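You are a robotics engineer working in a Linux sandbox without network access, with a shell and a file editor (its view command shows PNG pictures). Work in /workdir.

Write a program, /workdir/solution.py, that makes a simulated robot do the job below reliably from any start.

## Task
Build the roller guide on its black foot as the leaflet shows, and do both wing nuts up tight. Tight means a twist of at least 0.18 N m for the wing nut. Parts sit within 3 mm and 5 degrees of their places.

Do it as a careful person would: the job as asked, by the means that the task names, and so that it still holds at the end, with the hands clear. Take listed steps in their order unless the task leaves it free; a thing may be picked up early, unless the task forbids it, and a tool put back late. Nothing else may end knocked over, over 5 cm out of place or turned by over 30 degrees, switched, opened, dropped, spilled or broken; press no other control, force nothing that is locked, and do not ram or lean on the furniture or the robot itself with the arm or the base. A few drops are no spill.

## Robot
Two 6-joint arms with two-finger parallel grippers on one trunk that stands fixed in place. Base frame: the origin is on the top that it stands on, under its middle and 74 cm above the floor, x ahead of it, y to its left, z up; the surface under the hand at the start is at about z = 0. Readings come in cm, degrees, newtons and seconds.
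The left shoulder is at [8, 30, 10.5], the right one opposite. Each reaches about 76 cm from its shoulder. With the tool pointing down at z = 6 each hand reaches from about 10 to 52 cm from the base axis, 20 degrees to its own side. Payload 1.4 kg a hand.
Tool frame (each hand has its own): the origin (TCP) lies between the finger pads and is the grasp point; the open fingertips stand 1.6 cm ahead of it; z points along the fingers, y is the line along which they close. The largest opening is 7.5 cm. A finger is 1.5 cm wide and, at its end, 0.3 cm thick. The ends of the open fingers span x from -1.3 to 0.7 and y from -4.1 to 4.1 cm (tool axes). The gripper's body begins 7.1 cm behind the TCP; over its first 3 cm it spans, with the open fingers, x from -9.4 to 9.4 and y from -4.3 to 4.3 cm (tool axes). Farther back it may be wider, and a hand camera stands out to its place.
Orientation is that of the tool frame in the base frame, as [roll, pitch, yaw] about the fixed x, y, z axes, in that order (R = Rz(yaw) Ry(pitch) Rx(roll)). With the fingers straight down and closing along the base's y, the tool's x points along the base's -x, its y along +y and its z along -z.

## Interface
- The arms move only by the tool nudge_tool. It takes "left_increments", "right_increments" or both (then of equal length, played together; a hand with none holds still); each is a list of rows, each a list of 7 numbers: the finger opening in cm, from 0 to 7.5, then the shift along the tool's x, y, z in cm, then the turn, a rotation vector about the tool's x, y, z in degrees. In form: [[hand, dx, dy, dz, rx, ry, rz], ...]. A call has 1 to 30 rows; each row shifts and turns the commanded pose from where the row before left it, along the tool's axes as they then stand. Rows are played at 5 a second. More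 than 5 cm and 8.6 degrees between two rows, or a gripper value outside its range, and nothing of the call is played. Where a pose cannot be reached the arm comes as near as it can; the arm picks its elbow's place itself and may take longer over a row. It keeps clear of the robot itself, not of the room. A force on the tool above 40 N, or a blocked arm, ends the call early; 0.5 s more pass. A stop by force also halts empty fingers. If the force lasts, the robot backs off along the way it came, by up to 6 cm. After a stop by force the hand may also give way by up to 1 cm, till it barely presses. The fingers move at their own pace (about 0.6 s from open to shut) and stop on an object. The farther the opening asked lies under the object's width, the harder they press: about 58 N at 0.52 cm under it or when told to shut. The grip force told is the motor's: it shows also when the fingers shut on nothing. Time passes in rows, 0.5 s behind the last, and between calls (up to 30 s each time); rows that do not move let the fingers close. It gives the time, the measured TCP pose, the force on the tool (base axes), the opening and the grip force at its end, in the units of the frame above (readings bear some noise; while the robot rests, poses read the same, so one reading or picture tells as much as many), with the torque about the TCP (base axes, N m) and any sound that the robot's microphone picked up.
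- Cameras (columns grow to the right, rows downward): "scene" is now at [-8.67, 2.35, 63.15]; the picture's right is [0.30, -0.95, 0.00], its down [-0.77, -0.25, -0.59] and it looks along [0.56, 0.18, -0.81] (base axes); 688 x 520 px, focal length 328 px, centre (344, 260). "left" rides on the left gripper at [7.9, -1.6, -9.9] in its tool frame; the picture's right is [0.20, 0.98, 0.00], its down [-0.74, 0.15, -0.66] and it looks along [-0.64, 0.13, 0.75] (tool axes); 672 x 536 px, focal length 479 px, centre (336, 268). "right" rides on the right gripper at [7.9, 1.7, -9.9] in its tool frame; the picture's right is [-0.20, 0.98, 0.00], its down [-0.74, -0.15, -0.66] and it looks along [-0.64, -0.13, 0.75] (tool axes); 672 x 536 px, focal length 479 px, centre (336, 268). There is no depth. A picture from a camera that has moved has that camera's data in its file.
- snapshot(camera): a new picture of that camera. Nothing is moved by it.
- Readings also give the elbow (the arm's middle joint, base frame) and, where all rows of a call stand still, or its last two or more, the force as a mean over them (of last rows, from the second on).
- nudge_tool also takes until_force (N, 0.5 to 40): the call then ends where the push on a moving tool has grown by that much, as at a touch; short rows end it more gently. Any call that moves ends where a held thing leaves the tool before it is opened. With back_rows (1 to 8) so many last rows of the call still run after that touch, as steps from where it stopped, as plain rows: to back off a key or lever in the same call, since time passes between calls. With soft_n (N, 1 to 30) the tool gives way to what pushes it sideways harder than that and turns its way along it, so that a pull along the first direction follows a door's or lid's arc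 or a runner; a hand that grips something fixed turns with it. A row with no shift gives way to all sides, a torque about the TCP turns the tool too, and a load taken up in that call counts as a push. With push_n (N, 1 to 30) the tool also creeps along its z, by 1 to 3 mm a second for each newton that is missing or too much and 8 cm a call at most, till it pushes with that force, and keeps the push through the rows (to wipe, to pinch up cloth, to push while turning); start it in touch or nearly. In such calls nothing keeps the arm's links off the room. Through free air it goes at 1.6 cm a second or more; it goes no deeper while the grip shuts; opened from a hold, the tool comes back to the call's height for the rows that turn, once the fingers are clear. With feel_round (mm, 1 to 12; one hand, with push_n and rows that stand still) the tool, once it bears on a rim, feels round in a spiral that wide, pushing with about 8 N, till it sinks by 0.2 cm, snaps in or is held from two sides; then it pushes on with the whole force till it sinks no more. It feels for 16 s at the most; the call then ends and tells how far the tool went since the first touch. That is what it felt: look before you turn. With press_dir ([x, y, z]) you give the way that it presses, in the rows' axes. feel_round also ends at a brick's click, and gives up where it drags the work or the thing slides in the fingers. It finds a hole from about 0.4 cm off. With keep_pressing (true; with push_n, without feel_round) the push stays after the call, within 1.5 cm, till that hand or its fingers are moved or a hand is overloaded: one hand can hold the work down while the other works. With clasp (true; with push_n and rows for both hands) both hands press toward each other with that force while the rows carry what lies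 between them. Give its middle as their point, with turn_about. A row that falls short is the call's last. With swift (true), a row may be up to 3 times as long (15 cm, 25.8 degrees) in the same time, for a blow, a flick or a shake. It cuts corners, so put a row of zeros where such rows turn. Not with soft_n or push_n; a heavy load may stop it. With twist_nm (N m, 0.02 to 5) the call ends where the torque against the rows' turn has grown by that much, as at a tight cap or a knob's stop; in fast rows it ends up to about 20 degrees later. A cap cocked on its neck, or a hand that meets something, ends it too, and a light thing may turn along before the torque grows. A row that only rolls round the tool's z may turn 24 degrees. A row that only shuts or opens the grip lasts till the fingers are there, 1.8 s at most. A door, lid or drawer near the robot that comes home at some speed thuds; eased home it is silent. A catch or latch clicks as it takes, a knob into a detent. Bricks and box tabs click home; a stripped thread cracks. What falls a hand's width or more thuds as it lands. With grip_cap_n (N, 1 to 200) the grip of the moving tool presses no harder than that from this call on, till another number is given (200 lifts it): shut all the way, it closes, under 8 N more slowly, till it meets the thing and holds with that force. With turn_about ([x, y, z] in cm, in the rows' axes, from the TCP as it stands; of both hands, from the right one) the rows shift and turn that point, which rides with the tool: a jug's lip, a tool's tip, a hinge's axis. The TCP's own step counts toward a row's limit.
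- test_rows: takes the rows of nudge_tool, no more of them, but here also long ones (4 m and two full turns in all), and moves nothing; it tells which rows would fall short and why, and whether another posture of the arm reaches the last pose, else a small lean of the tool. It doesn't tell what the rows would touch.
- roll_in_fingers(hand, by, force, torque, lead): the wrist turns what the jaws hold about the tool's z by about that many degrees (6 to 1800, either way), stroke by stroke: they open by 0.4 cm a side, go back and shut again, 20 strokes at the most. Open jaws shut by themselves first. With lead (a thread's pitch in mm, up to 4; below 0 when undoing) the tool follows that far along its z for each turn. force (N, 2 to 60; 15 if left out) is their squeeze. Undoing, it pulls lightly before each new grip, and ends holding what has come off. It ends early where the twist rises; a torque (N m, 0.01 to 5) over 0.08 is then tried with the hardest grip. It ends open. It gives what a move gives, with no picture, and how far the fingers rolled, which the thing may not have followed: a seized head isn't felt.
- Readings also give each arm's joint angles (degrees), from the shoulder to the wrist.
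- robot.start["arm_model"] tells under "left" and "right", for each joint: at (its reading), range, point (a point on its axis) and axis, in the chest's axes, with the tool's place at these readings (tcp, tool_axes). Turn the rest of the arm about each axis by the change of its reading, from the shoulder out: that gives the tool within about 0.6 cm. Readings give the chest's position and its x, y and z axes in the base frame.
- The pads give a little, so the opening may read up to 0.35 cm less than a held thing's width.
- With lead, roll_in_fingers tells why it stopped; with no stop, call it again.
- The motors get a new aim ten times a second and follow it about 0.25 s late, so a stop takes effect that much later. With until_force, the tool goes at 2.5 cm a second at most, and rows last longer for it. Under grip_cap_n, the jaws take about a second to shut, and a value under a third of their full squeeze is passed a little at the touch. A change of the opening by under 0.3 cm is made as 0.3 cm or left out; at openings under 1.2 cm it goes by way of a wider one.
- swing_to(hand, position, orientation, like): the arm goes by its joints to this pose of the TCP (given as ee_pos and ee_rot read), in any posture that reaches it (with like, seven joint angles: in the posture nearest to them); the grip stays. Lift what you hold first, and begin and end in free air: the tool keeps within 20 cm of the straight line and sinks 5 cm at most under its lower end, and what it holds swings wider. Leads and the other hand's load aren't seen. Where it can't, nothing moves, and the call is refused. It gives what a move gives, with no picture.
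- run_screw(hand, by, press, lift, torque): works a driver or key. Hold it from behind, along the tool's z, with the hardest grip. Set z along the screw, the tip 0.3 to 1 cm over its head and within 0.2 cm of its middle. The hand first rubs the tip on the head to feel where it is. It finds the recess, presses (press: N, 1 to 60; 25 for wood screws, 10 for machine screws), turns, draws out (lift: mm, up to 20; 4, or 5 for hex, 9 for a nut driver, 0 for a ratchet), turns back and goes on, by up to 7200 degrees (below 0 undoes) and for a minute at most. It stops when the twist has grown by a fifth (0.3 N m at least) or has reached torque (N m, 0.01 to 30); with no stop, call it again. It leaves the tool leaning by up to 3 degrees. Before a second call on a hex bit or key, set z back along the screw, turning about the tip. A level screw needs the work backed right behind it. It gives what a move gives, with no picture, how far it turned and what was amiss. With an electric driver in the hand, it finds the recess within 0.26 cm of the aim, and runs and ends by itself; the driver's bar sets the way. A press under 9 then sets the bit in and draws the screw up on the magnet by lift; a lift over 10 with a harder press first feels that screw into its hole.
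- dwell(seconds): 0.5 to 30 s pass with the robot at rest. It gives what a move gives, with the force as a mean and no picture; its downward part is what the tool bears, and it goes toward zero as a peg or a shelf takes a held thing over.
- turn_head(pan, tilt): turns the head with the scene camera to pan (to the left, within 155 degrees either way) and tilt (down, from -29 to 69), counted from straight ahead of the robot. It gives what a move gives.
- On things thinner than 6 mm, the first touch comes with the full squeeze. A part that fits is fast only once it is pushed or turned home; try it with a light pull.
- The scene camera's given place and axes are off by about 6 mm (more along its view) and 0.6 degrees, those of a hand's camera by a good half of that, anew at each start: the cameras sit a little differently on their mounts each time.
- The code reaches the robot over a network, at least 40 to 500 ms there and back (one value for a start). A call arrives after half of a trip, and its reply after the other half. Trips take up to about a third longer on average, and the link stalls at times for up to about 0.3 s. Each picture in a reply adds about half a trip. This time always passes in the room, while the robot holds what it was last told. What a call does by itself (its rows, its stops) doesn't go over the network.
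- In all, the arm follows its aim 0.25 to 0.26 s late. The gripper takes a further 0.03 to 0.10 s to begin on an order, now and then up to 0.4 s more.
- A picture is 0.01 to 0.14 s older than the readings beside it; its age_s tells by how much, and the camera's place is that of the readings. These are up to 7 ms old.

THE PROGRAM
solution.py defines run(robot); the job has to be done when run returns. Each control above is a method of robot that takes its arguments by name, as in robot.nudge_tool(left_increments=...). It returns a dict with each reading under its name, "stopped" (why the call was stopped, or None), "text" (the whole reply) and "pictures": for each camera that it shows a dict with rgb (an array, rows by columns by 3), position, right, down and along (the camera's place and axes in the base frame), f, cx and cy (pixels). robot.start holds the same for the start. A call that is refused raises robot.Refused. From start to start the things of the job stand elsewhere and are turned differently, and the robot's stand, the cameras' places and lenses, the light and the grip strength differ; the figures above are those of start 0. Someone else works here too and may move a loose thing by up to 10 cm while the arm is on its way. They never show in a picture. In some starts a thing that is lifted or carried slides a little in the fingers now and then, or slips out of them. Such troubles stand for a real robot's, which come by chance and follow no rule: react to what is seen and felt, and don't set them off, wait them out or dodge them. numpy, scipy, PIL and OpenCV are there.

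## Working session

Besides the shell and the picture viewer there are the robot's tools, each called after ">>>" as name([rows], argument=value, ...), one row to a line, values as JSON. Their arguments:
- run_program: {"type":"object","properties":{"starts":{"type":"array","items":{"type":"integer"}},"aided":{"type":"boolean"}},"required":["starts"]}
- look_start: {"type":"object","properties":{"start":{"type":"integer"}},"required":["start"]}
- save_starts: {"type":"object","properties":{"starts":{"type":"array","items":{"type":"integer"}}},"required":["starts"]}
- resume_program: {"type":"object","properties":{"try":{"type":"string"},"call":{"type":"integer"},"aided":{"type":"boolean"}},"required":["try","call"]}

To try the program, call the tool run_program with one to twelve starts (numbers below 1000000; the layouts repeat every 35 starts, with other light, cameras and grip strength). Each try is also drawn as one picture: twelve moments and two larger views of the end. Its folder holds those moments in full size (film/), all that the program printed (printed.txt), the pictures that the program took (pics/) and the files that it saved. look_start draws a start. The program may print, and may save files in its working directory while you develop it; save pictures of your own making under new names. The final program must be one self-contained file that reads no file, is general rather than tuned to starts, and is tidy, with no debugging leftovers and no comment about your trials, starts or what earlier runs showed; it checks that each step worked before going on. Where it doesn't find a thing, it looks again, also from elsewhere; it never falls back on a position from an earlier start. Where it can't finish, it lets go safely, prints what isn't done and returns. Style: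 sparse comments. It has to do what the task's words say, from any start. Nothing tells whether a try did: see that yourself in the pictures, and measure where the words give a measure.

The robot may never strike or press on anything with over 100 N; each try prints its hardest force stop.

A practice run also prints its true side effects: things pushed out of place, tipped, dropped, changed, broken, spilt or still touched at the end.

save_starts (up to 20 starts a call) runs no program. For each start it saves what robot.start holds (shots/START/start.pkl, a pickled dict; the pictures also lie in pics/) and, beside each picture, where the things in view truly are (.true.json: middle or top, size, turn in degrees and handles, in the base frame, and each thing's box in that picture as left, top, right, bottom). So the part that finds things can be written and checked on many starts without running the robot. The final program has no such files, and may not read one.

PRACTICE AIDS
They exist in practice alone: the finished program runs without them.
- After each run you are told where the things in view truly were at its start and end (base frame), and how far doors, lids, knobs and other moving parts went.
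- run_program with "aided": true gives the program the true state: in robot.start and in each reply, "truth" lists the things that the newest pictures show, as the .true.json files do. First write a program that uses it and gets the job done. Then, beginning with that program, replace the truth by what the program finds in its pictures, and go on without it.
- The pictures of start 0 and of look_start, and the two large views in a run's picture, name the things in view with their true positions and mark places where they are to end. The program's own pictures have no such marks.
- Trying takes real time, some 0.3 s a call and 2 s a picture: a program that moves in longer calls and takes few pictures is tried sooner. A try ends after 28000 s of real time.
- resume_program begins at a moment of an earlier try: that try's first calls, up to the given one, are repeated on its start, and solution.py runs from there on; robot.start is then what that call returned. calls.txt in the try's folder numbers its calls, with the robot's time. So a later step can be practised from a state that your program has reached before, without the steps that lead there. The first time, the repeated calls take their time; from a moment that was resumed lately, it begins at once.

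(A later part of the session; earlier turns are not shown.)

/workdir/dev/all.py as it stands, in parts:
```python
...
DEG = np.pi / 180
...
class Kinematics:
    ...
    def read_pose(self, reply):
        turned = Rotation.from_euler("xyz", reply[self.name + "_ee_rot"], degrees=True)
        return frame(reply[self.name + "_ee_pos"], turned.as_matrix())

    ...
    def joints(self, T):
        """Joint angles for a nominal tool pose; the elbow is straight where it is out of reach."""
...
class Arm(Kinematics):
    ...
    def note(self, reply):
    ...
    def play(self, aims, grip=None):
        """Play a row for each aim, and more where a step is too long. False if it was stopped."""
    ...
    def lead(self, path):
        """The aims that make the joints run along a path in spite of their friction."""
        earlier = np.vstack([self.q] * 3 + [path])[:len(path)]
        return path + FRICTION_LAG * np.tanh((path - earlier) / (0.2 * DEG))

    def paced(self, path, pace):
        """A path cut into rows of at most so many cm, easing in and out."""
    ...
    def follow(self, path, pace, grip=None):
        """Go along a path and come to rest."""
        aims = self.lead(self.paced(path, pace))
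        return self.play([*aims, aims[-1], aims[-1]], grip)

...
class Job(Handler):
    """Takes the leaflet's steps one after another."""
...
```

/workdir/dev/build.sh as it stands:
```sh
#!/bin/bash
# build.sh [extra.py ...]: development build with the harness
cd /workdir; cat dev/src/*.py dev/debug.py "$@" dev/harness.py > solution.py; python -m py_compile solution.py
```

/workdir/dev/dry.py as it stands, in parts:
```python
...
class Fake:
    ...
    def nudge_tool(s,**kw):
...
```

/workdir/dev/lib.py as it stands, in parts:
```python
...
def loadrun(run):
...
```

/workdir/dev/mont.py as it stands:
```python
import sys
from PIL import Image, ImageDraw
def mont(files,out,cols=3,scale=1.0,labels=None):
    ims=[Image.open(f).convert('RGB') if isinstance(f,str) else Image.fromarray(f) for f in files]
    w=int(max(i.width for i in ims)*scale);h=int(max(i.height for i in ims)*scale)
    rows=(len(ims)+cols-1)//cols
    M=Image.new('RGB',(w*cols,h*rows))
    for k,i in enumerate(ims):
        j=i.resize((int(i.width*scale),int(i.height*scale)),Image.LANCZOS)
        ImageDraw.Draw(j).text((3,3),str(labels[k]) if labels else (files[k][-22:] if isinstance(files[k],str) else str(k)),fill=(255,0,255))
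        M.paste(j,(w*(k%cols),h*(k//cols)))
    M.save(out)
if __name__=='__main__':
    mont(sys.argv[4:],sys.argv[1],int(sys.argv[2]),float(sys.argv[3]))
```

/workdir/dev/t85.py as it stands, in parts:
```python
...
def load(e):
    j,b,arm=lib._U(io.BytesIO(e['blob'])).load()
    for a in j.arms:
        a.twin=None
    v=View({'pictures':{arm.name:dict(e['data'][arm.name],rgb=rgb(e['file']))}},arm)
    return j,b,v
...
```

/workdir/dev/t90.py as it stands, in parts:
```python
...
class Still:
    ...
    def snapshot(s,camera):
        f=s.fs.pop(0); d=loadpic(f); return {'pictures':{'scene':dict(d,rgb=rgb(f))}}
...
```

View /tmp/m.png

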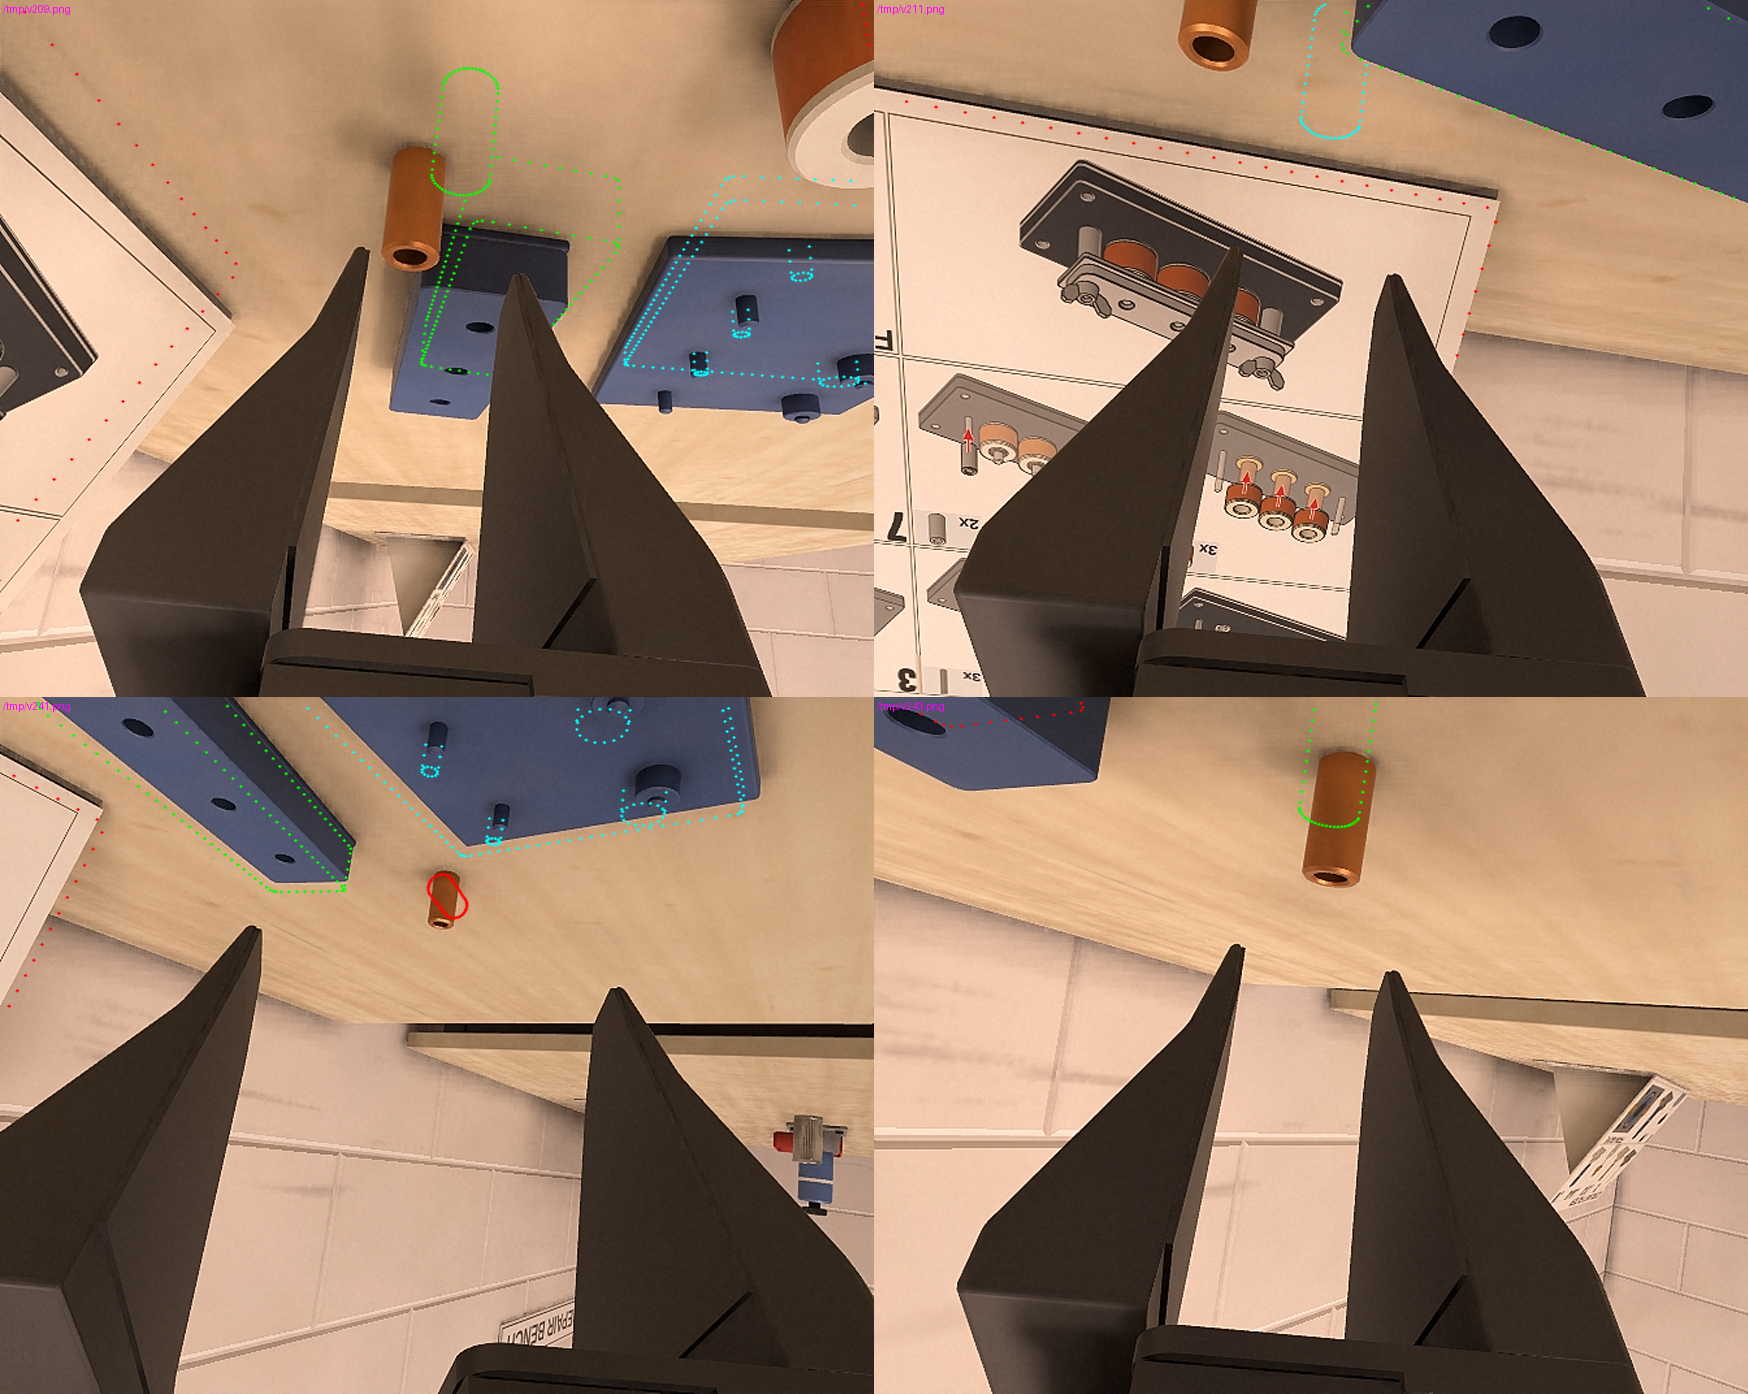

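```bash
cd /workdir/dev && cat src/d_arm.py src/e_motion.py && sed -n 1,60p replay.py && cat harness.py
```

```text
# ---------------------------------------------------------------- arms

JOINT_AXES = (2, 1, 1, 1, 0, 2)
FRICTION_LAG = np.array([0.3, 0.62, 0.65, 0.62, 0.58, 0.42]) * DEG
BACKLASH = np.array([0.07, 0.04, 0.04, 0.06, 0.06, 0.08]) * DEG
STIFFNESS = np.array([8000, 8000, 8000, 1000, 1000, 1000])  # N cm for each radian
HIGH = np.array([0, -32, 78, 99, 0, 0]) * DEG
PARKED = np.array([115, 10, 60, 90, 0, 0]) * DEG
MOUNT_ERROR = np.array([0.25, 0.25, 0.4, 0.35 * DEG, 0.35 * DEG, 0.35 * DEG])


def link_errors():
    sigmas = np.tile([0.03, 0.03, 0.03, 0.1 * DEG, 0.1 * DEG, 0.1 * DEG], (6, 1))
    sigmas[0] = 1.0, 1.0, 0.7, 0.4 * DEG, 0.4 * DEG, 0
    sigmas[range(6), np.add(JOINT_AXES, 3)] = np.array([1.0, 1.0, 1.5, 3.0, 1.5, 4.0]) * DEG
    return sigmas.ravel()


class Kinematics:
    """One arm, its joints counted from the upright stretched posture, and its estimated errors."""

    def __init__(self, start, name, belief):
        self.name, self.belief, self.shyness = name, belief, 0.5
        model = start["arm_model"][name]
        used = [i for i, axis in enumerate(model["axis"]) if any(axis)]
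        chest = np.array(start["chest position"])
        points, axes = np.array(model["point"])[used] + chest, np.array(model["axis"])[used]
        tool = frame(model["tcp"] + chest, turn(turn_vector(np.array(model["tool_axes"]).T)))
        points[4] = points[5] = points[4] + axes[4] * ((points[5] - points[4]) @ axes[4])
        self.base = points[0]
        shoulder = points[1] - points[0]
        lengths = norm(np.diff(points, axis=0))[1:]
        self.links = np.array([self.base, (norm(shoulder[:2]), 0, shoulder[2]), *np.outer(lengths, Z),
                               -apply(inverse(tool), points[4:5])[0]])
        now = self.joints(tool)
        signs = np.sign([T[:3, k] @ axis for T, k, axis in zip(self.chain(now), JOINT_AXES, axes)])
        ends = (np.array(model["range"])[used].T - np.array(model["at"])[used]) * DEG * signs + now
        self.low, self.high = ends.min(0), ends.max(0)
        self.low[4], self.high[4] = -78 * DEG, 78 * DEG
        self.errors = belief.add(link_errors())
        self.sag = belief.add(np.array([0.3, 0.4, 0.3, 0.3]) * DEG)
        self.lash = belief.add(BACKLASH)
        self.mount = belief.add(MOUNT_ERROR)
        self.nominal_mount = inverse(self.read_pose(start)) @ Picture(start["pictures"][name]).pose

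    def read_pose(self, reply):
        turned = Rotation.from_euler("xyz", reply[self.name + "_ee_rot"], degrees=True)
        return frame(reply[self.name + "_ee_pos"], turned.as_matrix())

    def chain(self, q, errors=None):
        """Poses of the six joints and of the tool."""
        poses, T = [], np.eye(4)
        for i, axis in enumerate(JOINT_AXES):
            T = T @ frame(self.links[i])
            if errors is not None:
                T = T @ errors[..., i, :, :]
            T = T @ hinge(axis, q[..., i])
            poses.append(T)
        return poses + [T @ frame(self.links[6])]

    def nominal(self, q):
        return self.chain(q)[-1]

    def true(self, q, state=None):
        state = self.belief.mean if state is None else state
        upper, fore, wrist = np.moveaxis(np.cumsum(q[..., 1:4], -1), -1, 0)
        loads = np.stack([np.sin(upper) + np.sin(fore), np.sin(fore) + 0.3 * np.sin(wrist),
                          np.sin(wrist) * np.cos(q[..., 4]), np.cos(wrist) * np.sin(q[..., 4])], -1)
        bent = np.pad(state[..., self.sag] * loads, [(0, 0)] * (max(q.ndim, state.ndim) - 1) + [(1, 1)])
        errors = small(state[..., self.errors].reshape(state.shape[:-1] + (6, 6)))
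        return self.chain(q + bent + state[..., self.lash], errors)[-1]

    def camera_mount(self, state=None):
        state = self.belief.mean if state is None else state
        return self.nominal_mount @ small(state[..., self.mount])

    def joints(self, T):
        """Joint angles for a nominal tool pose; the elbow is straight where it is out of reach."""
        R = T[..., :3, :3]
        wrist = T[..., :3, 3] - R @ self.links[6] - self.base
        azimuth = np.arctan2(wrist[..., 1], wrist[..., 0])
        M = hinge(2, -azimuth)[..., :3, :3] @ R
        slope = np.arctan2(M[..., 0, 2], M[..., 2, 2]) % (2 * np.pi)
        a, b, c = self.links[2:5, 2]
        out = norm(wrist[..., :2]) - self.links[1, 0] - c * np.sin(slope)
        up = wrist[..., 2] - self.links[1, 2] - c * np.cos(slope)
        elbow = np.arccos(np.clip((out ** 2 + up ** 2 - a * a - b * b) / (2 * a * b), -1, 1))
        shoulder = np.arctan2(out, up) - np.arctan2(b * np.sin(elbow), a + b * np.cos(elbow))
        return np.stack([azimuth, shoulder, elbow, slope - shoulder - elbow,
                         np.arcsin(np.clip(-M[..., 1, 2], -1, 1)),
                         np.arctan2(M[..., 1, 0], M[..., 1, 1])], -1)

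    def reach(self, T, rounds=3):
        """Joint readings at which the tool truly has this pose."""
        q = self.joints(T)
        for _ in range(rounds):
            q = self.joints(T @ inverse(self.true(q)) @ self.nominal(q))
        return q

    def room(self, q):
        """Angle left to the nearest end of a joint's range, a stretched elbow counting as one."""
        low = np.maximum(self.low, np.where(np.arange(6) == 2, 10 * DEG, -np.inf))
        return np.minimum(q - low, self.high - q).min(-1)

    def rates(self, q, points):
        """Where points of the tool are, and how they move with each joint."""
        places = apply(self.true(q + np.vstack([np.zeros(6), 1e-4 * np.eye(6)])), points)
        return places[0], np.moveaxis(places[1:] - places[0], 0, -1) / 1e-4

    def lowered(self, q, points, height):
        """The posture in which the shoulder alone has brought points of the tool to a height."""
        q = q.copy()
        for _ in range(2):
            places, rates = self.rates(q, points)
            q[1] += (height - places[:, 2].mean()) / rates[:, 2, 1].mean()
        return q


class Arm(Kinematics):
    """Moves one arm, keeping track of its measured joints (q) and its commanded ones (aim)."""

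    def __init__(self, robot, name, belief):
        super().__init__(robot.start, name, belief)
        self.robot, self.grip = robot, OPEN
        self.load = self.aim = self.commanded = self.twin = None
        self.q = self.joints(self.read_pose(robot.start))
        self.note(robot.start)

    def note(self, reply):
        before, self.q = self.q, self.joints(self.read_pose(reply))
        self.belief.fade(self.lash, np.exp(-np.abs(self.q - before) / (3 * DEG)), BACKLASH)
        self.opening = reply[self.name + "_width"]
        self.force = np.array(reply.get(self.name + "_mean force", reply[self.name + "_contact_force"]))
        self.torque = np.array(reply[self.name + "_wrist_torque"])
        self.angles = reply[self.name + "_joint angles"]
        short = next((key for key in reply if "out of reach" in key), None)
        self.stopped = reply["stopped"] or short
        self.shyness = min(self.shyness + 0.3 * bool(short), 1.4)
        if self.stopped and self.twin:
            self.twin.aim = None

    def pose(self, state=None):
        return self.true(self.q, state)

    def regain(self):
        """Command the present pose by name, as a stop of either arm leaves the command unknown. False if refused."""
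        self.aim, self.commanded = self.q, self.nominal(self.q)
        turned = Rotation.from_matrix(self.commanded[:3, :3]).as_euler("xyz", degrees=True)
        try:
            self.note(self.robot.swing_to(hand=self.name, position=self.commanded[:3, 3].tolist(),
                                          orientation=turned.tolist(), like=list(self.angles)))
        except self.robot.Refused:
            return False
        return not self.stopped

    def relax(self):
        """Command the present posture, so that the arm pushes on nothing."""
        self.play([self.q])

    def play(self, aims, grip=None):
        """Play a row for each aim, and more where a step is too long. False if it was stopped."""
        known = self.aim is not None or self.regain()
        self.grip = self.grip if grip is None else grip
        steps = [self.aim]
        for aim in aims:
            step = gap(self.nominal(aim), self.nominal(steps[-1]))
            count = int(max(norm(step[:3]) / 4.6, norm(step[3:]) / (8.2 * DEG))) + 1
            steps += list(np.linspace(steps[-1], aim, count + 1)[1:])
        rows, units = [], np.repeat([1, DEG], 3)
        for pose in self.nominal(np.array(steps[1:])):
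            # The robot takes two decimals; what is rounded off goes into the next row.
            rows.append(np.r_[self.grip, gap(pose, self.commanded) / units].round(2))
            self.commanded = self.commanded @ small(rows[-1][1:] * units)
        self.aim = None
        for chunk in np.array_split(rows, (len(rows) + 29) // 30):
            self.note(self.robot.nudge_tool(**{self.name + "_increments": chunk.tolist()}))
            if self.stopped:
                return False
        self.aim = steps[-1] if known else None
        return True

    def parked(self):
        return abs(self.q[0]) > PARKED[0] - 5 * DEG

    def set_grip(self, grip):
        return self.play([self.q if self.aim is None else self.aim], grip)

    def lead(self, path):
        """The aims that make the joints run along a path in spite of their friction."""
        earlier = np.vstack([self.q] * 3 + [path])[:len(path)]
        return path + FRICTION_LAG * np.tanh((path - earlier) / (0.2 * DEG))

    def paced(self, path, pace):
        """A path cut into rows of at most so many cm, easing in and out."""
        path = np.vstack([self.q, path])
        steps = gap(self.nominal(path[1:]), self.nominal(path[:-1]))
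        rows = np.max([norm(steps[:, :3]) / pace, norm(steps[:, 3:]) / (7 * DEG),
                       np.abs(np.diff(path[:, 1:3], axis=0)).max(1) / (5 * DEG)], 0)
        times = np.r_[0, np.cumsum(rows + 1e-9)]
        speeds = np.ones(int(times[-1]) + 3)
        speeds[[0, -2, -1]] = 0.5, 0.6, 0.25
        marks = np.cumsum(speeds) / speeds.sum() * times[-1]
        return np.stack([np.interp(marks, times, joint) for joint in path.T], 1)

    def follow(self, path, pace, grip=None):
        """Go along a path and come to rest."""
        aims = self.lead(self.paced(path, pace))
        return self.play([*aims, aims[-1], aims[-1]], grip)

    def line(self, *poses):
        """The joint path that takes the tool straight from pose to pose."""
        points = []
        for a, b in zip((self.pose(), *poses), poses):
            points.append(a @ small(np.outer(np.linspace(0, 1, 9)[1:], gap(b, a))))
        return self.reach(np.concatenate(points))

    def edge_to(self, q, ways=np.array([1, 1, 1, -1, 1, 1])):
        """Bring joints to their places with a run-up, each its own way, so that their lag is known."""
        run_up, lead = ways * DEG, ways * FRICTION_LAG
        return self.play([q - run_up - lead] * 2 + [q - share * run_up + lead for share in (0.6, 0.3, 0.1, 0, 0)])

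    def aim_at(self, points, goals, tolerance):
        """Work the wrist till the shoulder alone would set points of the tool on their goals. False if in vain."""
        used = slice(3, 5 if len(points) == 1 else 6)
        for attempt in range(9):
            places, rates = self.rates(self.lowered(self.q, points, goals[0, 2]), points)
            both = np.concatenate([rates, (goals - places)[..., None]], -1)
            both = (both - both[:, :, 1:2] * both[:, 2:] / both[:, 2:, 1:2])[:, :2]
            rates, miss = both[..., :6], both[..., 6]
            say('   aim', miss.ravel() * 10)  #D
            if norm(miss).max() < tolerance * (1 + attempt ** 2 / 32):
                return True
            step = np.zeros(6)
            step[used] = np.linalg.lstsq(np.vstack(rates)[:, used], miss.ravel(), rcond=None)[0]
            step[np.abs(step) * np.linalg.norm(rates, axis=1).max(0) < 0.6 * tolerance] = 0
            self.edge_to(self.q + step.clip(-4 * DEG, 4 * DEG), np.sign(step))
        self.aim = None
        return False

    def pushing(self, path, point, force):
        """How far the aims must lie beyond a path for a point of the tool to push with a force."""
        places = apply(self.true(path[:, None] + np.vstack([np.zeros(6), 1e-4 * np.eye(6)])), point[None])[..., 0, :]
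        return ((places[:, 1:] - places[:, :1]) @ force[..., None])[..., 0] / 1e-4 / STIFFNESS

    def stir(self, q, point, sideways):
        """Press a point of the tool lightly down while a sideways force goes round once."""
        forces = np.vstack([circle(sideways, 0, sides=8)[np.arange(10) % 8], np.zeros((2, 3))]) - 3 * Z
        self.play(q + FRICTION_LAG * np.eye(6)[1] + self.pushing(q[None], point, forces))


"""Replays a run's logged replies through the code that made it."""
import glob,sys,pickle,os
src=os.environ.get('SRC','/workdir/dev/src')
from lib import *
exec(compile(''.join(open(f).read() for f in sorted(glob.glob(src+'/*.py'))),src+'/all','exec'))
exec(open('/workdir/dev/debug.py').read())
for _k, _v in list(globals().items()):
    if isinstance(_v, type): setattr(sys.modules['job'], _k, _v)
class End(Exception):pass
class Replay:
    class Refused(Exception):pass
    def __init__(s,run,stop=10**9):
        s.L,P=loadrun(run); s.start=s.L[0]; s.n=0; s.files={p['n']:p['file'] for p in P}; s.truth=s.start.get('truth'); s.stop=stop; s.time=0
    def __getattr__(s,name):
        if name.startswith('__'): raise AttributeError
        def call(**kw):
            if s.n+1>=min(len(s.L),s.stop+1): raise End
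            s.n+=1; d=s.L[s.n]
            if d['call']!=name: print('DIVERGED',s.n,name,d['call']); raise End
            if 'refused' in d: raise s.Refused(d['refused'])
            if d.get('truth'): s.truth=d['truth']
            return dict(d,pictures={c:dict(p,rgb=rgb(s.files[s.n])) for c,p in d['pictures'].items()})
        return call
class P_(pickle.Pickler):
    def persistent_id(s,o): return 'robot' if isinstance(o,Replay) else None
def dumps(o):
    import io; b=io.BytesIO(); P_(b).dump(o); return b.getvalue()
def loads(b):
    import io,lib; return lib._U(io.BytesIO(b)).load()


# ======== development harness
import pickle as _pickle, sys as _sys, types as _types, traceback as _tb, time as _time, os as _os
np.set_printoptions(precision=3, suppress=True, linewidth=200)
_mod = _types.ModuleType('job'); _sys.modules['job'] = _mod
for _k, _v in list(globals().items()):
    if isinstance(_v, type) and _v.__module__ == __name__:
        _v.__module__ = 'job'; setattr(_mod, _k, _v)
LOG = []
class Proxy:
    def __init__(s, robot):
        s.robot, s.start, s.Refused, s.n, s.truth, s.time = robot, robot.start, robot.Refused, 0, robot.start.get('truth'), robot.start.get('time', 0)
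        s.rec('start', {}, robot.start)
    def rec(s, name, kw, r):
        d = {k: v for k, v in r.items() if k != 'pictures'}
        d['pictures'] = {c: {a: b for a, b in p.items() if a != 'rgb'} for c, p in r.get('pictures', {}).items()}
        d['call'], d['kw'], d['n'] = name, kw, s.n
        LOG.append(d)
        if r.get('truth'): s.truth = r['truth']
        s.time = r.get('time', s.time); s.text = r.get('text')
        if r.get('stopped'): say('STOP', r['stopped'][:90])
    def __getattr__(s, name):
        def call(**kw):
            s.n += 1
            try: r = getattr(s.robot, name)(**kw)
            except s.Refused as e:
                LOG.append(dict(call=name, kw=kw, n=s.n, refused=str(e), pictures={})); say('REFUSED', name, e); raise
            s.rec(name, kw, r)
            return r
        return call
PROXY = None
def say(*a):
    a = ['%3d %4.0f' % (PROXY.n, PROXY.time) if PROXY else ''] + [('%.2f' % x if isinstance(x, float) else x) for x in a]
    with open('say.txt', 'a') as f: print(*a, file=f)
    if str(a[1]) == 'cpu': print(*a)
class _P(_pickle.Pickler):
    def persistent_id(s, o): return 'robot' if isinstance(o, Proxy) else None
class _U(_pickle.Unpickler):
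    def persistent_load(s, k): return PROXY
def keep(job):
    with open('state%03d.pkl' % PROXY.n, 'wb') as f: _P(f).dump(job)
def restore(path):
    with open(path, 'rb') as f: j = _U(f).load()
    for b, s in zip(j.built, SEATS): b.seat = getattr(b, 'seat', None) or s
    for b in j.bodies: b.tight = getattr(b, 'tight', False); b.seat = getattr(b, 'seat', None); b.tested = getattr(b, 'tested', False)
    for a in j.arms: a.shyness = getattr(a, 'shyness', .5); a.note(PROXY.last); a.aim = None
    return j
def resumed(robot):
    import glob
    robot.last = robot.start
    if 'left_ee_pos' not in robot.start: robot.last = robot.dwell(seconds=0.5)
    return restore(RESUME)
if 'RESUME' in globals(): _Job, Job = Job, resumed
_main = run
def run(robot):
    global PROXY
    PROXY = Proxy(robot); t = _time.process_time()
    try: _main(PROXY)
    except Exception: _tb.print_exc(file=_sys.stdout)
    finally:
        _pickle.dump(LOG, open('log.pkl', 'wb')); say('cpu', _time.process_time() - t)
```

```bash
cd /workdir/dev && cat > t98.py <<'E'
import pickle,numpy as np,sys
np.set_printoptions(precision=1,suppress=True,linewidth=200)
L=pickle.load(open(sys.argv[1]+'/log.pkl','rb'))
for n in map(int,sys.argv[2:]):
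    d=L[n]
    if d['call']=='snapshot':
        for c,p in d['pictures'].items(): print(n,'snap',{k:(np.round(v,2).tolist() if not isinstance(v,str) else v) for k,v in p.items() if k in('position','along','age_s')})
    else:
        rows=next(iter(d['kw'].values()))
        print(n,d['call'],len(rows),'t',d['time'],d['left_joint angles'],d['left_ee_pos'],d['left_ee_rot'],d['left_contact_force'],d['stopped'])
        if '-v' in sys.argv[1]: print(np.array(rows))
E
python t98.py ../runs/047_start1012 206 207 208 209 210 211 212 213 214 215 216 217 240 241 242 243 244; python - <<'E'
import pickle,numpy as np
np.set_printoptions(precision=2,suppress=True,linewidth=200)
L=pickle.load(open('/workdir/runs/047_start1012/log.pkl','rb'))
for n in (208,242): print(np.array(L[n]['kw']['left_increments'])[-9:]); print(L[n]['text'][:900])
E
```

```text
206 nudge_tool 7 t 368.7 [4.6, 18.5, 0.0, 88.2, 67.6, 87.5, -28.3] [40.12, 28.64, 9.87] [179.5, 6.2, 146.9] [-0.1, 0.6, -2.2] None
207 snap {'position': [31.7, 32.01, 19.0], 'along': [0.68, -0.28, -0.68], 'age_s': 0.03}
208 nudge_tool 17 t 373.4 [18.1, 55.2, 0.0, 35.6, 60.6, 109.1, 43.5] [60.97, 14.72, 8.55] [-171.6, 33.0, -147.2] [-10.1, 4.2, -4.2] None
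209 snap {'position': [50.93, 7.95, 12.84], 'along': [0.79, 0.54, -0.29], 'age_s': 0.03}
210 nudge_tool 18 t 379.6 [6.4, 46.6, 0.0, 53.6, 38.9, 63.4, -31.8] [63.85, 18.17, 10.18] [175.0, 47.3, 129.5] [-1.2, 0.0, 1.6] None
211 snap {'position': [53.95, 26.18, 11.12], 'along': [0.78, -0.63, -0.03], 'age_s': 0.04}
212 nudge_tool 16 t 384.5 [17.6, 53.5, 0.0, 37.1, 60.4, 109.1, 42.8] [60.77, 15.37, 9.32] [-171.8, 33.4, -147.4] [-7.6, 2.8, -2.0] None
213 snap {'position': [50.65, 8.57, 13.47], 'along': [0.79, 0.54, -0.29], 'age_s': 0.04}
214 nudge_tool 5 t 387.5 [17.6, 54.3, 0.0, 37.6, 60.1, 109.1, 42.7] [60.74, 15.44, 8.29] [-172.7, 32.8, -147.9] [-0.3, 0.2, 2.1] None
215 nudge_tool 7 t 389.5 [16.9, 51.8, 0.0, 48.3, 46.9, 107.9, 39.1] [62.4, 15.47, 6.45] [-169.7, 35.9, -149.1] [7.8, -3.5, 3.1] None
216 nudge_tool 8 t 391.8 [16.9, 53.3, 0.0, 48.4, 46.3, 108.5, 39.0] [62.47, 15.57, 4.97] [-171.1, 35.5, -149.7] [-0.1, -0.5, 1.8] None
217 snap {'position': [51.92, 9.23, 8.71], 'along': [0.83, 0.5, -0.25], 'age_s': 0.04}
240 nudge_tool 11 t 461.1 [-2.1, 16.3, 0.0, 91.9, 24.6, 89.3, 1.9] [55.18, 31.4, 14.27] [-177.2, 47.1, -175.2] [-5.1, -1.2, -2.3] None
241 snap {'position': [42.63, 29.11, 15.43], 'along': [0.98, 0.18, -0.05], 'age_s': 0.02}
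242 nudge_tool 15 t 476.4 [-5.8, 58.3, 0.0, 38.6, 26.7, 83.1, -4.2] [72.85, 35.05, 10.45] [-179.4, 56.6, 178.2] [-11.2, -1.0, -1.8] None
243 snap {'position': [60.16, 33.85, 9.44], 'along': [0.99, 0.09, 0.12], 'age_s': 0.02}
244 nudge_tool 6 t 487.7 [-5.7, 57.8, 0.0, 38.4, 27.4, 83.2, -4.1] [72.69, 34.96, 11.02] [-179.4, 56.7, 178.2] [-4.1, -0.6, -1.7] None
[[ 3.   -1.49 -1.45  0.63 -0.7  -2.41 -5.53]
 [ 3.   -1.26 -1.64  0.64 -0.41 -2.48 -5.61]
 [ 3.   -0.99 -1.77  0.66 -0.1  -2.5  -5.7 ]
 [ 3.   -0.72 -1.85  0.64  0.21 -2.48 -5.78]
 [ 3.    0.22 -1.47  1.39 -0.3  -1.25 -4.54]
 [ 3.    1.13  0.3   1.59 -1.33  1.39  0.69]
 [ 3.    0.48  0.13  0.66 -0.58  0.6   0.3 ]
 [ 3.    0.   -0.   -0.    0.    0.    0.  ]
 [ 3.    0.   -0.   -0.    0.    0.    0.  ]]
time: 373.4
left_ee_pos: [60.97, 14.72, 8.55]
left_ee_rot: [-171.6, 33.0, -147.2]
left_contact_force: [-10.1, 4.2, -4.2]
left_mean force: [-5.03, 1.98, -2.07]
left_wrist_torque: [-0.03, -0.03, 0.0]
left_width: 3.05
left_grasp_force: 0.0
left_joint angles: [18.1, 55.2, 0.0, 35.6, 60.6, 109.1, 43.5]
left_elbow: [28.49, 22.6, 25.59]
right_ee_pos: [-8.73, -61.61, 21.08]
right_ee_rot: [179.8, 20.9, 65.0]
right_contact_force: [0.4, 0.0, -0.7]
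right_mean force: [0.23, 0.68, -0.47]
right_wrist_torque: [-0.01, -0.01, 0.03]
right_width: 7.51
right_grasp_force: 0.2
right_joint angles: [-115.0, 10.3, 0.0, 73.5, 75.3, 89.8, 0.0]
right_elbow: [3.2, -36.11, 36.5]
left joints allow a turn about the tool's z of: [10.0, -70.0]
chest position: [0.02, 0.01, 10.5]
chest axes: [[1.0, 0.0, 0.0], [0.0, 1.0, 0.0], [0.0, 0.0, 1.0]]
head pan, tilt: [-44.9, 54.9]
[[ 3.   -0.69  0.35  1.46  0.26 -0.86  0.4 ]
 [ 3.   -0.55  0.38  1.44  0.24 -0.87  0.42]
 [ 3.   -0.4   0.39  1.41  0.24 -0.86  0.42]
 [ 3.   -0.27  0.41  1.39  0.22 -0.87  0.44]
 [ 3.   -0.12  0.42  1.34  0.22 -0.88  0.45]
 [ 3.   -0.01  0.25  0.77  0.12 -0.52  0.28]
 [ 3.    0.    0.11  0.32  0.05 -0.24  0.12]
 [ 3.    0.   -0.    0.    0.    0.   -0.  ]
 [ 3.    0.   -0.    0.    0.    0.   -0.  ]]
time: 476.4
left_ee_pos: [72.85, 35.05, 10.45]
left_ee_rot: [-179.4, 56.6, 178.2]
left_contact_force: [-11.2, -1.0, -1.8]
left_mean force: [-12.55, -1.86, -3.01]
left_wrist_torque: [0.0, -0.13, 0.07]
left_width: 3.0
left_grasp_force: 0.0
left_joint angles: [-5.8, 58.3, 0.0, 38.6, 26.7, 83.1, -4.2]
left_elbow: [30.3, 32.47, 24.4]
right_ee_pos: [-8.76, -61.66, 21.08]
right_ee_rot: [179.9, 20.9, 65.0]
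right_contact_force: [0.5, 0.2, 0.8]
right_mean force: [-0.15, 0.21, -0.1]
right_wrist_torque: [0.01, 0.02, -0.03]
right_width: 7.51
right_grasp_force: 0.0
right_joint angles: [-115.1, 10.4, 0.0, 73.4, 75.4, 89.9, 0.0]
right_elbow: [3.09, -36.09, 36.5]
left joints allow a turn about the tool's z of: [110.0, -120.0]
chest position: [0.02, 0.01, 10.5]
chest axes: [[1.0, 0.0, 0.0], [0.0, 1.0, 0.0], [0.0, 0.0, 1.0]]
head pan, tilt: [-44.9, 54.9]
```

```bash
cd /workdir && cat > dev/x_lag.py <<'E'
def run(robot):
    job = Job(robot); arm = job.arms[0]
    A = np.array([2, 16, 78, 38, 1, -2]) * DEG; B = np.array([6, 52, 25, 41, 7, 4]) * DEG
    C = np.array([-4, 18, 75, 81, 2, 28]) * DEG; D = np.array([-18, 48, 22, 74, -19, -44]) * DEG
    def grey():
        p = robot.snapshot(camera='left')['pictures']['left']
        return np.float32(p['rgb']).mean(2)[:240], p
    for name, a, b, still in (('AB', A, B, 2), ('AB', A, B, 5), ('CD', C, D, 2), ('CD', C, D, 5), ('BA', B, A, 2)):
        arm.follow(a[None], 3.5)
        aims = arm.lead(arm.paced(b[None], 3.5))
        arm.play([*aims] + [aims[-1]] * still)
        q = arm.q.copy(); f = arm.force
        pics = [grey() for _ in range(3)]
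        arm.note(robot.dwell(seconds=1.0))
        pics.append(grey())
        print(name, still, len(aims), f, ((arm.q - q) / DEG).round(1), [(np.round(cv2.phaseCorrelate(p[0], pics[-1][0])[0], 1).tolist(), p[1]['age_s']) for p in pics[:-1]])
E
dev/build.sh dev/x_lag.py
```

```text
(no output)
```

>>> run_program(starts=[1012,1043], aided=true)

```text
start 1012: the program ran to its end; ended at 49 s after 36 calls; force stops 0; side effects: none; picture: runs/048_start1012/film.png
truly, at the start (base frame, cm): guide foot middle [36.9, 30.7, 3.4], turned -33.0 degrees; thrust washer middle [61.4, 38.9, 1.9], turned -136.0 degrees; bronze bush middle [61.3, 16.5, 1.4], turned 128.0 degrees; guide roller middle [52.3, 19.8, 1.3], turned 116.0 degrees; steel axle middle [68.3, 23.8, 3.1], turned -148.0 degrees; thrust washer middle [57.8, 35.4, 1.9], turned -136.0 degrees; bronze bush middle [74.4, 34.4, 1.4], turned 30.0 degrees; guide roller middle [28.5, -23.2, 1.3], turned 49.0 degrees; thrust washer middle [54.3, 31.9, 1.9], turned -136.0 degrees; bronze bush middle [48.7, 23.0, 1.4], turned 17.0 degrees; guide roller middle [25.4, 9.7, 1.3], turned 166.0 degrees; top rail middle [49.1, 7.7, 0.6], turned -129.0 degrees; spacer middle [21.9, 18.6, 1.6], turned -161.0 degrees; spacer middle [16.9, -3.1, 1.6], turned -152.0 degrees; wing nut middle [12.3, -11.0, 0.9], turned 63.0 degrees; wing nut middle [34.3, -3.2, 0.9], turned 166.0 degrees
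truly, at the end (base frame, cm): guide foot middle [36.9, 30.7, 3.4], turned -33.0 degrees; steel axle middle [72.2, 26.2, 3.1], turned -148.0 degrees; thrust washer middle [61.4, 38.9, 1.9], turned -136.0 degrees; bronze bush middle [61.3, 16.5, 1.4], turned 128.0 degrees; guide roller middle [52.3, 19.8, 1.3], turned 116.0 degrees; steel axle middle [68.3, 23.8, 3.1], turned -148.0 degrees; thrust washer middle [57.8, 35.4, 1.9], turned -136.0 degrees; bronze bush middle [74.4, 34.4, 1.4], turned 30.0 degrees; guide roller middle [28.5, -23.2, 1.3], turned 49.0 degrees; steel axle middle [64.5, 21.5, 3.1], turned -148.0 degrees; thrust washer middle [54.3, 31.9, 1.9], turned -136.0 degrees; bronze bush middle [48.7, 23.0, 1.4], turned 17.0 degrees; guide roller middle [25.4, 9.7, 1.3], turned 166.0 degrees; top rail middle [49.1, 7.7, 0.6], turned -129.0 degrees; spacer middle [21.9, 18.6, 1.6], turned -161.0 degrees; spacer middle [16.9, -3.1, 1.6], turned -152.0 degrees
AB 2 13 [-11.84  -1.83  -4.09] [ 0.   0.2 -0.9  0.3  0.1  0.1] [([0.5, -0.0], 0.044), ([0.5, -0.5], 0.033), ([0.4, -0.3], 0.022)]
AB 5 13 [-11.72  -1.63  -4.1 ] [ 0.   0.1 -0.2  0.1  0.   0. ] [([0.4, -0.3], 0.042), ([0.4, -0.3], 0.031), ([0.4, -0.3], 0.021)]
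CD 2 13 [-8.23  3.55 -4.03] [ 0.  -0.2 -0.1 -0.3  0.1  0.1] [([2.2, -1.6], 0.029), ([1.1, -0.3], 0.042), ([1.1, -0.2], 0.031)]
CD 5 13 [-9.24  3.7  -4.53] [-0.   0.1 -0.3  0.2 -0.  -0. ] [([1.1, -0.2], 0.037), ([1.1, -0.2], 0.027), ([0.8, -0.1], 0.04)]
BA 2 13 [5.35 0.55 1.29] [-0. -0.  0. -0. -0. -0.] [([0.6, 0.0], 0.05), ([0.6, 0.0], 0.04), ([0.6, 0.0], 0.029)]
 36   49 cpu 1.27

start 1043: the program ran to its end; ended at 51 s after 36 calls; force stops 0; side effects: none; picture: runs/048_start1043/film.png
truly, at the start (base frame, cm): guide foot middle [49.7, 14.1, 3.4], turned -53.0 degrees; steel axle middle [70.7, 26.8, 3.1], turned -137.0 degrees; thrust washer middle [58.8, 41.0, 1.9], turned -152.0 degrees; bronze bush middle [39.9, 11.3, 1.4], turned -151.0 degrees; guide roller middle [41.3, 27.3, 1.3], turned 34.0 degrees; steel axle middle [67.4, 23.7, 3.1], turned -137.0 degrees; thrust washer middle [54.4, 38.7, 1.9], turned -152.0 degrees; bronze bush middle [65.9, 31.9, 1.4], turned 146.0 degrees; guide roller middle [20.3, 2.0, 1.3], turned 54.0 degrees; thrust washer middle [49.9, 36.3, 1.9], turned -152.0 degrees; guide roller middle [45.9, 5.5, 1.3], turned -147.0 degrees; top rail middle [37.9, -19.0, 0.6], turned 2.0 degrees; spacer middle [26.8, 18.2, 1.6], turned -45.0 degrees; spacer middle [15.8, -21.9, 1.6], turned -154.0 degrees; wing nut middle [30.1, 11.4, 0.9], turned -102.0 degrees; wing nut middle [41.0, -4.6, 0.9], turned -91.0 degrees
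truly, at the end (base frame, cm): guide foot middle [49.7, 14.1, 3.4], turned -53.0 degrees; steel axle middle [70.7, 26.8, 3.1], turned -137.0 degrees; thrust washer middle [58.8, 41.0, 1.9], turned -152.0 degrees; bronze bush middle [39.9, 11.3, 1.4], turned -151.0 degrees; guide roller middle [41.3, 27.3, 1.3], turned 34.0 degrees; steel axle middle [67.4, 23.7, 3.1], turned -137.0 degrees; bronze bush middle [65.9, 31.9, 1.4], turned 146.0 degrees; guide roller middle [20.3, 2.0, 1.3], turned 54.0 degrees; thrust washer middle [49.9, 36.3, 1.9], turned -152.0 degrees; bronze bush middle [36.0, 45.6, 1.4], turned -26.0 degrees; guide roller middle [45.9, 5.5, 1.3], turned -147.0 degrees; top rail middle [37.9, -19.0, 0.6], turned 2.0 degrees; spacer middle [26.8, 18.2, 1.6], turned -45.0 degrees; spacer middle [15.8, -21.9, 1.6], turned -154.0 degrees; wing nut middle [30.1, 11.4, 0.9], turned -102.0 degrees; wing nut middle [41.0, -4.6, 0.9], turned -91.0 degrees
AB 2 13 [-11.15  -1.39  -3.94] [ 0.   0.1 -0.2  0.1  0.   0. ] [([0.5, -0.2], 0.027), ([0.5, -0.2], 0.033), ([0.5, -0.2], 0.046)]
AB 5 13 [-3.91 -0.97 -1.  ] [ 0.   0.1 -0.1  0.   0.   0. ] [([0.5, -0.0], 0.043), ([0.5, -0.0], 0.036), ([0.5, -0.0], 0.052)]
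CD 2 13 [-3.82  1.77 -1.18] [-0.   0.1 -0.1  0.1 -0.  -0. ] [([0.7, 0.2], 0.028), ([0.7, 0.1], 0.034), ([0.6, 0.1], 0.05)]
CD 5 13 [-6.26  2.58 -2.78] [-0.   0.1 -0.2  0.1 -0.  -0. ] [([0.7, 0.1], 0.034), ([0.7, 0.0], 0.036), ([0.7, 0.0], 0.052)]
BA 2 13 [5.58 0.89 1.71] [-0.  -0.   0.1 -0.  -0.  -0. ] [([0.6, 0.2], 0.045), ([0.6, 0.2], 0.051), ([0.6, 0.2], 0.033)]
 36   51 cpu 1.22
```

```bash
cd /workdir && cat > dev/x_lag.py <<'E'
def run(robot):
    import pickle
    from PIL import Image
    L = pickle.load(open('/workdir/runs/047_start1012/log.pkl', 'rb'))
    job = Job(robot); arm = job.arms[0]
    def grey():
        p = robot.snapshot(camera='left')['pictures']['left']
        return np.float32(p['rgb']).mean(2)[:240], p
    for n, wait in ((242, 0), (242, 8), (208, 0)):
        a = arm.joints(arm.read_pose(L[n - 2]))
        arm.follow(np.array([np.r_[arm.q[0], 10 * DEG, 70 * DEG, 60 * DEG, 0, 0], a]), 3.5, 7.5)
        grey()
        import time; time.sleep(wait)
        r = robot.nudge_tool(**L[n]['kw']); arm.note(r); arm.aim = None
        q = arm.q.copy(); f = arm.force
        pics = [grey() for _ in range(3)]
        arm.note(robot.dwell(seconds=1.0))
        pics.append(grey())
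        print(n, r['left_joint angles'], f, ((arm.q - q) / DEG).round(1), [(np.round(cv2.phaseCorrelate(p[0], pics[-1][0])[0], 1).tolist(), p[1]['age_s']) for p in pics[:-1]])
E
dev/build.sh dev/x_lag.py
```

```text
(no output)
```

>>> run_program(starts=[1012], aided=true)

```text
start 1012: the program ran to its end; ended at 42 s after 27 calls; force stops 0; side effects: none; picture: runs/049_start1012/film.png
truly, at the start (base frame, cm): guide foot middle [36.9, 30.7, 3.4], turned -33.0 degrees; thrust washer middle [61.4, 38.9, 1.9], turned -136.0 degrees; bronze bush middle [61.3, 16.5, 1.4], turned 128.0 degrees; guide roller middle [52.3, 19.8, 1.3], turned 116.0 degrees; steel axle middle [68.3, 23.8, 3.1], turned -148.0 degrees; thrust washer middle [57.8, 35.4, 1.9], turned -136.0 degrees; bronze bush middle [74.4, 34.4, 1.4], turned 30.0 degrees; guide roller middle [28.5, -23.2, 1.3], turned 49.0 degrees; thrust washer middle [54.3, 31.9, 1.9], turned -136.0 degrees; bronze bush middle [48.7, 23.0, 1.4], turned 17.0 degrees; guide roller middle [25.4, 9.7, 1.3], turned 166.0 degrees; top rail middle [49.1, 7.7, 0.6], turned -129.0 degrees; spacer middle [21.9, 18.6, 1.6], turned -161.0 degrees; spacer middle [16.9, -3.1, 1.6], turned -152.0 degrees; wing nut middle [12.3, -11.0, 0.9], turned 63.0 degrees; wing nut middle [34.3, -3.2, 0.9], turned 166.0 degrees
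truly, at the end (base frame, cm): guide foot middle [36.9, 30.7, 3.4], turned -33.0 degrees; steel axle middle [72.2, 26.2, 3.1], turned -148.0 degrees; thrust washer middle [61.4, 38.9, 1.9], turned -136.0 degrees; bronze bush middle [61.3, 16.5, 1.4], turned 128.0 degrees; guide roller middle [52.3, 19.8, 1.3], turned 116.0 degrees; steel axle middle [68.3, 23.8, 3.1], turned -148.0 degrees; thrust washer middle [57.8, 35.4, 1.9], turned -136.0 degrees; guide roller middle [28.5, -23.2, 1.3], turned 49.0 degrees; steel axle middle [64.5, 21.5, 3.1], turned -148.0 degrees; guide roller middle [25.4, 9.7, 1.3], turned 166.0 degrees; top rail middle [49.1, 7.7, 0.6], turned -129.0 degrees; spacer middle [21.9, 18.6, 1.6], turned -161.0 degrees; spacer middle [16.9, -3.1, 1.6], turned -152.0 degrees; wing nut middle [12.3, -11.0, 0.9], turned 63.0 degrees; wing nut middle [34.3, -3.2, 0.9], turned 166.0 degrees; axle stand middle [68.3, 23.8, 1.1], turned -148.0 degrees
242 [-6.0, 56.6, 0.0, 44.0, 24.2, 83.0, -3.3] [-9.43 -1.51 -1.96] [ 0.  -0.   0.1 -0.1  0.   0. ] [([0.4, -0.6], 0.032), ([0.4, -0.6], 0.021), ([0.4, -0.7], 0.044)]
242 [-5.4, 56.8, 0.0, 42.9, 24.8, 83.0, -3.2] [-13.12  -1.61  -2.43] [-0.  -0.1  0.1 -0.2 -0.1 -0. ] [([0.4, -0.6], 0.02), ([0.4, -0.5], 0.033), ([0.4, -0.4], 0.022)]
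208 [18.7, 54.7, 0.0, 41.4, 58.5, 108.2, 43.7] [-5.57  2.35 -1.94] [-0.  -0.  -0.  -0.  -0.1  0. ] [([1.2, -0.7], 0.022), ([1.1, -0.6], 0.022), ([1.1, -0.6], 0.025)]
 27   42 cpu 1.16
```

```bash
cd /workdir/dev && ls ../runs/049_start1012/pics | head -30 && python - <<'E'
from lib import *
import os
for run,ns in (('../runs/047_start1012',(243,252,209,213)),('../runs/049_start1012',(5,13,21))):
    L,P=loadrun(run); f={p['n']:p['file'] for p in P}
    print([ (n,f.get(n)) for n in ns], [k for k in f][:20] if '049' in run else '')
E
```

```text
000_left.json
000_left.png
000_right.json
000_right.png
000_scene.json
000_scene.png
003_left.json
003_left.png
006_left.json
006_left.png
007_left.json
007_left.png
008_left.json
008_left.png
010_left.json
010_left.png
014_left.json
014_left.png
017_left.json
017_left.png
018_left.json
018_left.png
019_left.json
019_left.png
021_left.json
021_left.png
025_left.json
025_left.png
027_left.json
027_left.png
[(243, '../runs/047_start1012/pics/281_left.png'), (252, '../runs/047_start1012/pics/292_left.png'), (209, '../runs/047_start1012/pics/243_left.png'), (213, '../runs/047_start1012/pics/248_left.png')] 
[(5, '../runs/049_start1012/pics/006_left.png'), (13, None), (21, '../runs/049_start1012/pics/025_left.png')] [3, 5, 6, 7, 9, 12, 14, 15, 16, 18, 21, 23, 24, 25, 27]
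```

```bash
cd /workdir/dev && python mont.py /tmp/m.png 3 0.8 ../runs/047_start1012/pics/281_left.png ../runs/047_start1012/pics/292_left.png ../runs/049_start1012/pics/006_left.png ../runs/047_start1012/pics/243_left.png ../runs/047_start1012/pics/248_left.png ../runs/049_start1012/pics/027_left.png; for f in ../runs/047_start1012/pics/{281,292,243,248}_left.json ../runs/049_start1012/pics/{006,027}_left.json; do python -c "
import json,sys,numpy as np; d=json.load(open('$f')); print({k:np.round(v,3).tolist() for k,v in d.items() if k in ('position','along','age_s')})"; done
```

```text
{'position': [60.16, 33.85, 9.44], 'along': [0.988, 0.094, 0.121], 'age_s': 0.02}
{'position': [60.63, 34.32, 9.85], 'along': [0.987, 0.055, 0.151], 'age_s': 0.026}
{'position': [50.93, 7.95, 12.84], 'along': [0.792, 0.536, -0.291], 'age_s': 0.03}
{'position': [50.65, 8.57, 13.47], 'along': [0.794, 0.536, -0.286], 'age_s': 0.036}
{'position': [59.49, 33.81, 8.41], 'along': [0.99, 0.106, 0.098], 'age_s': 0.032}
{'position': [49.88, 7.63, 10.71], 'along': [0.781, 0.526, -0.337], 'age_s': 0.022}
```

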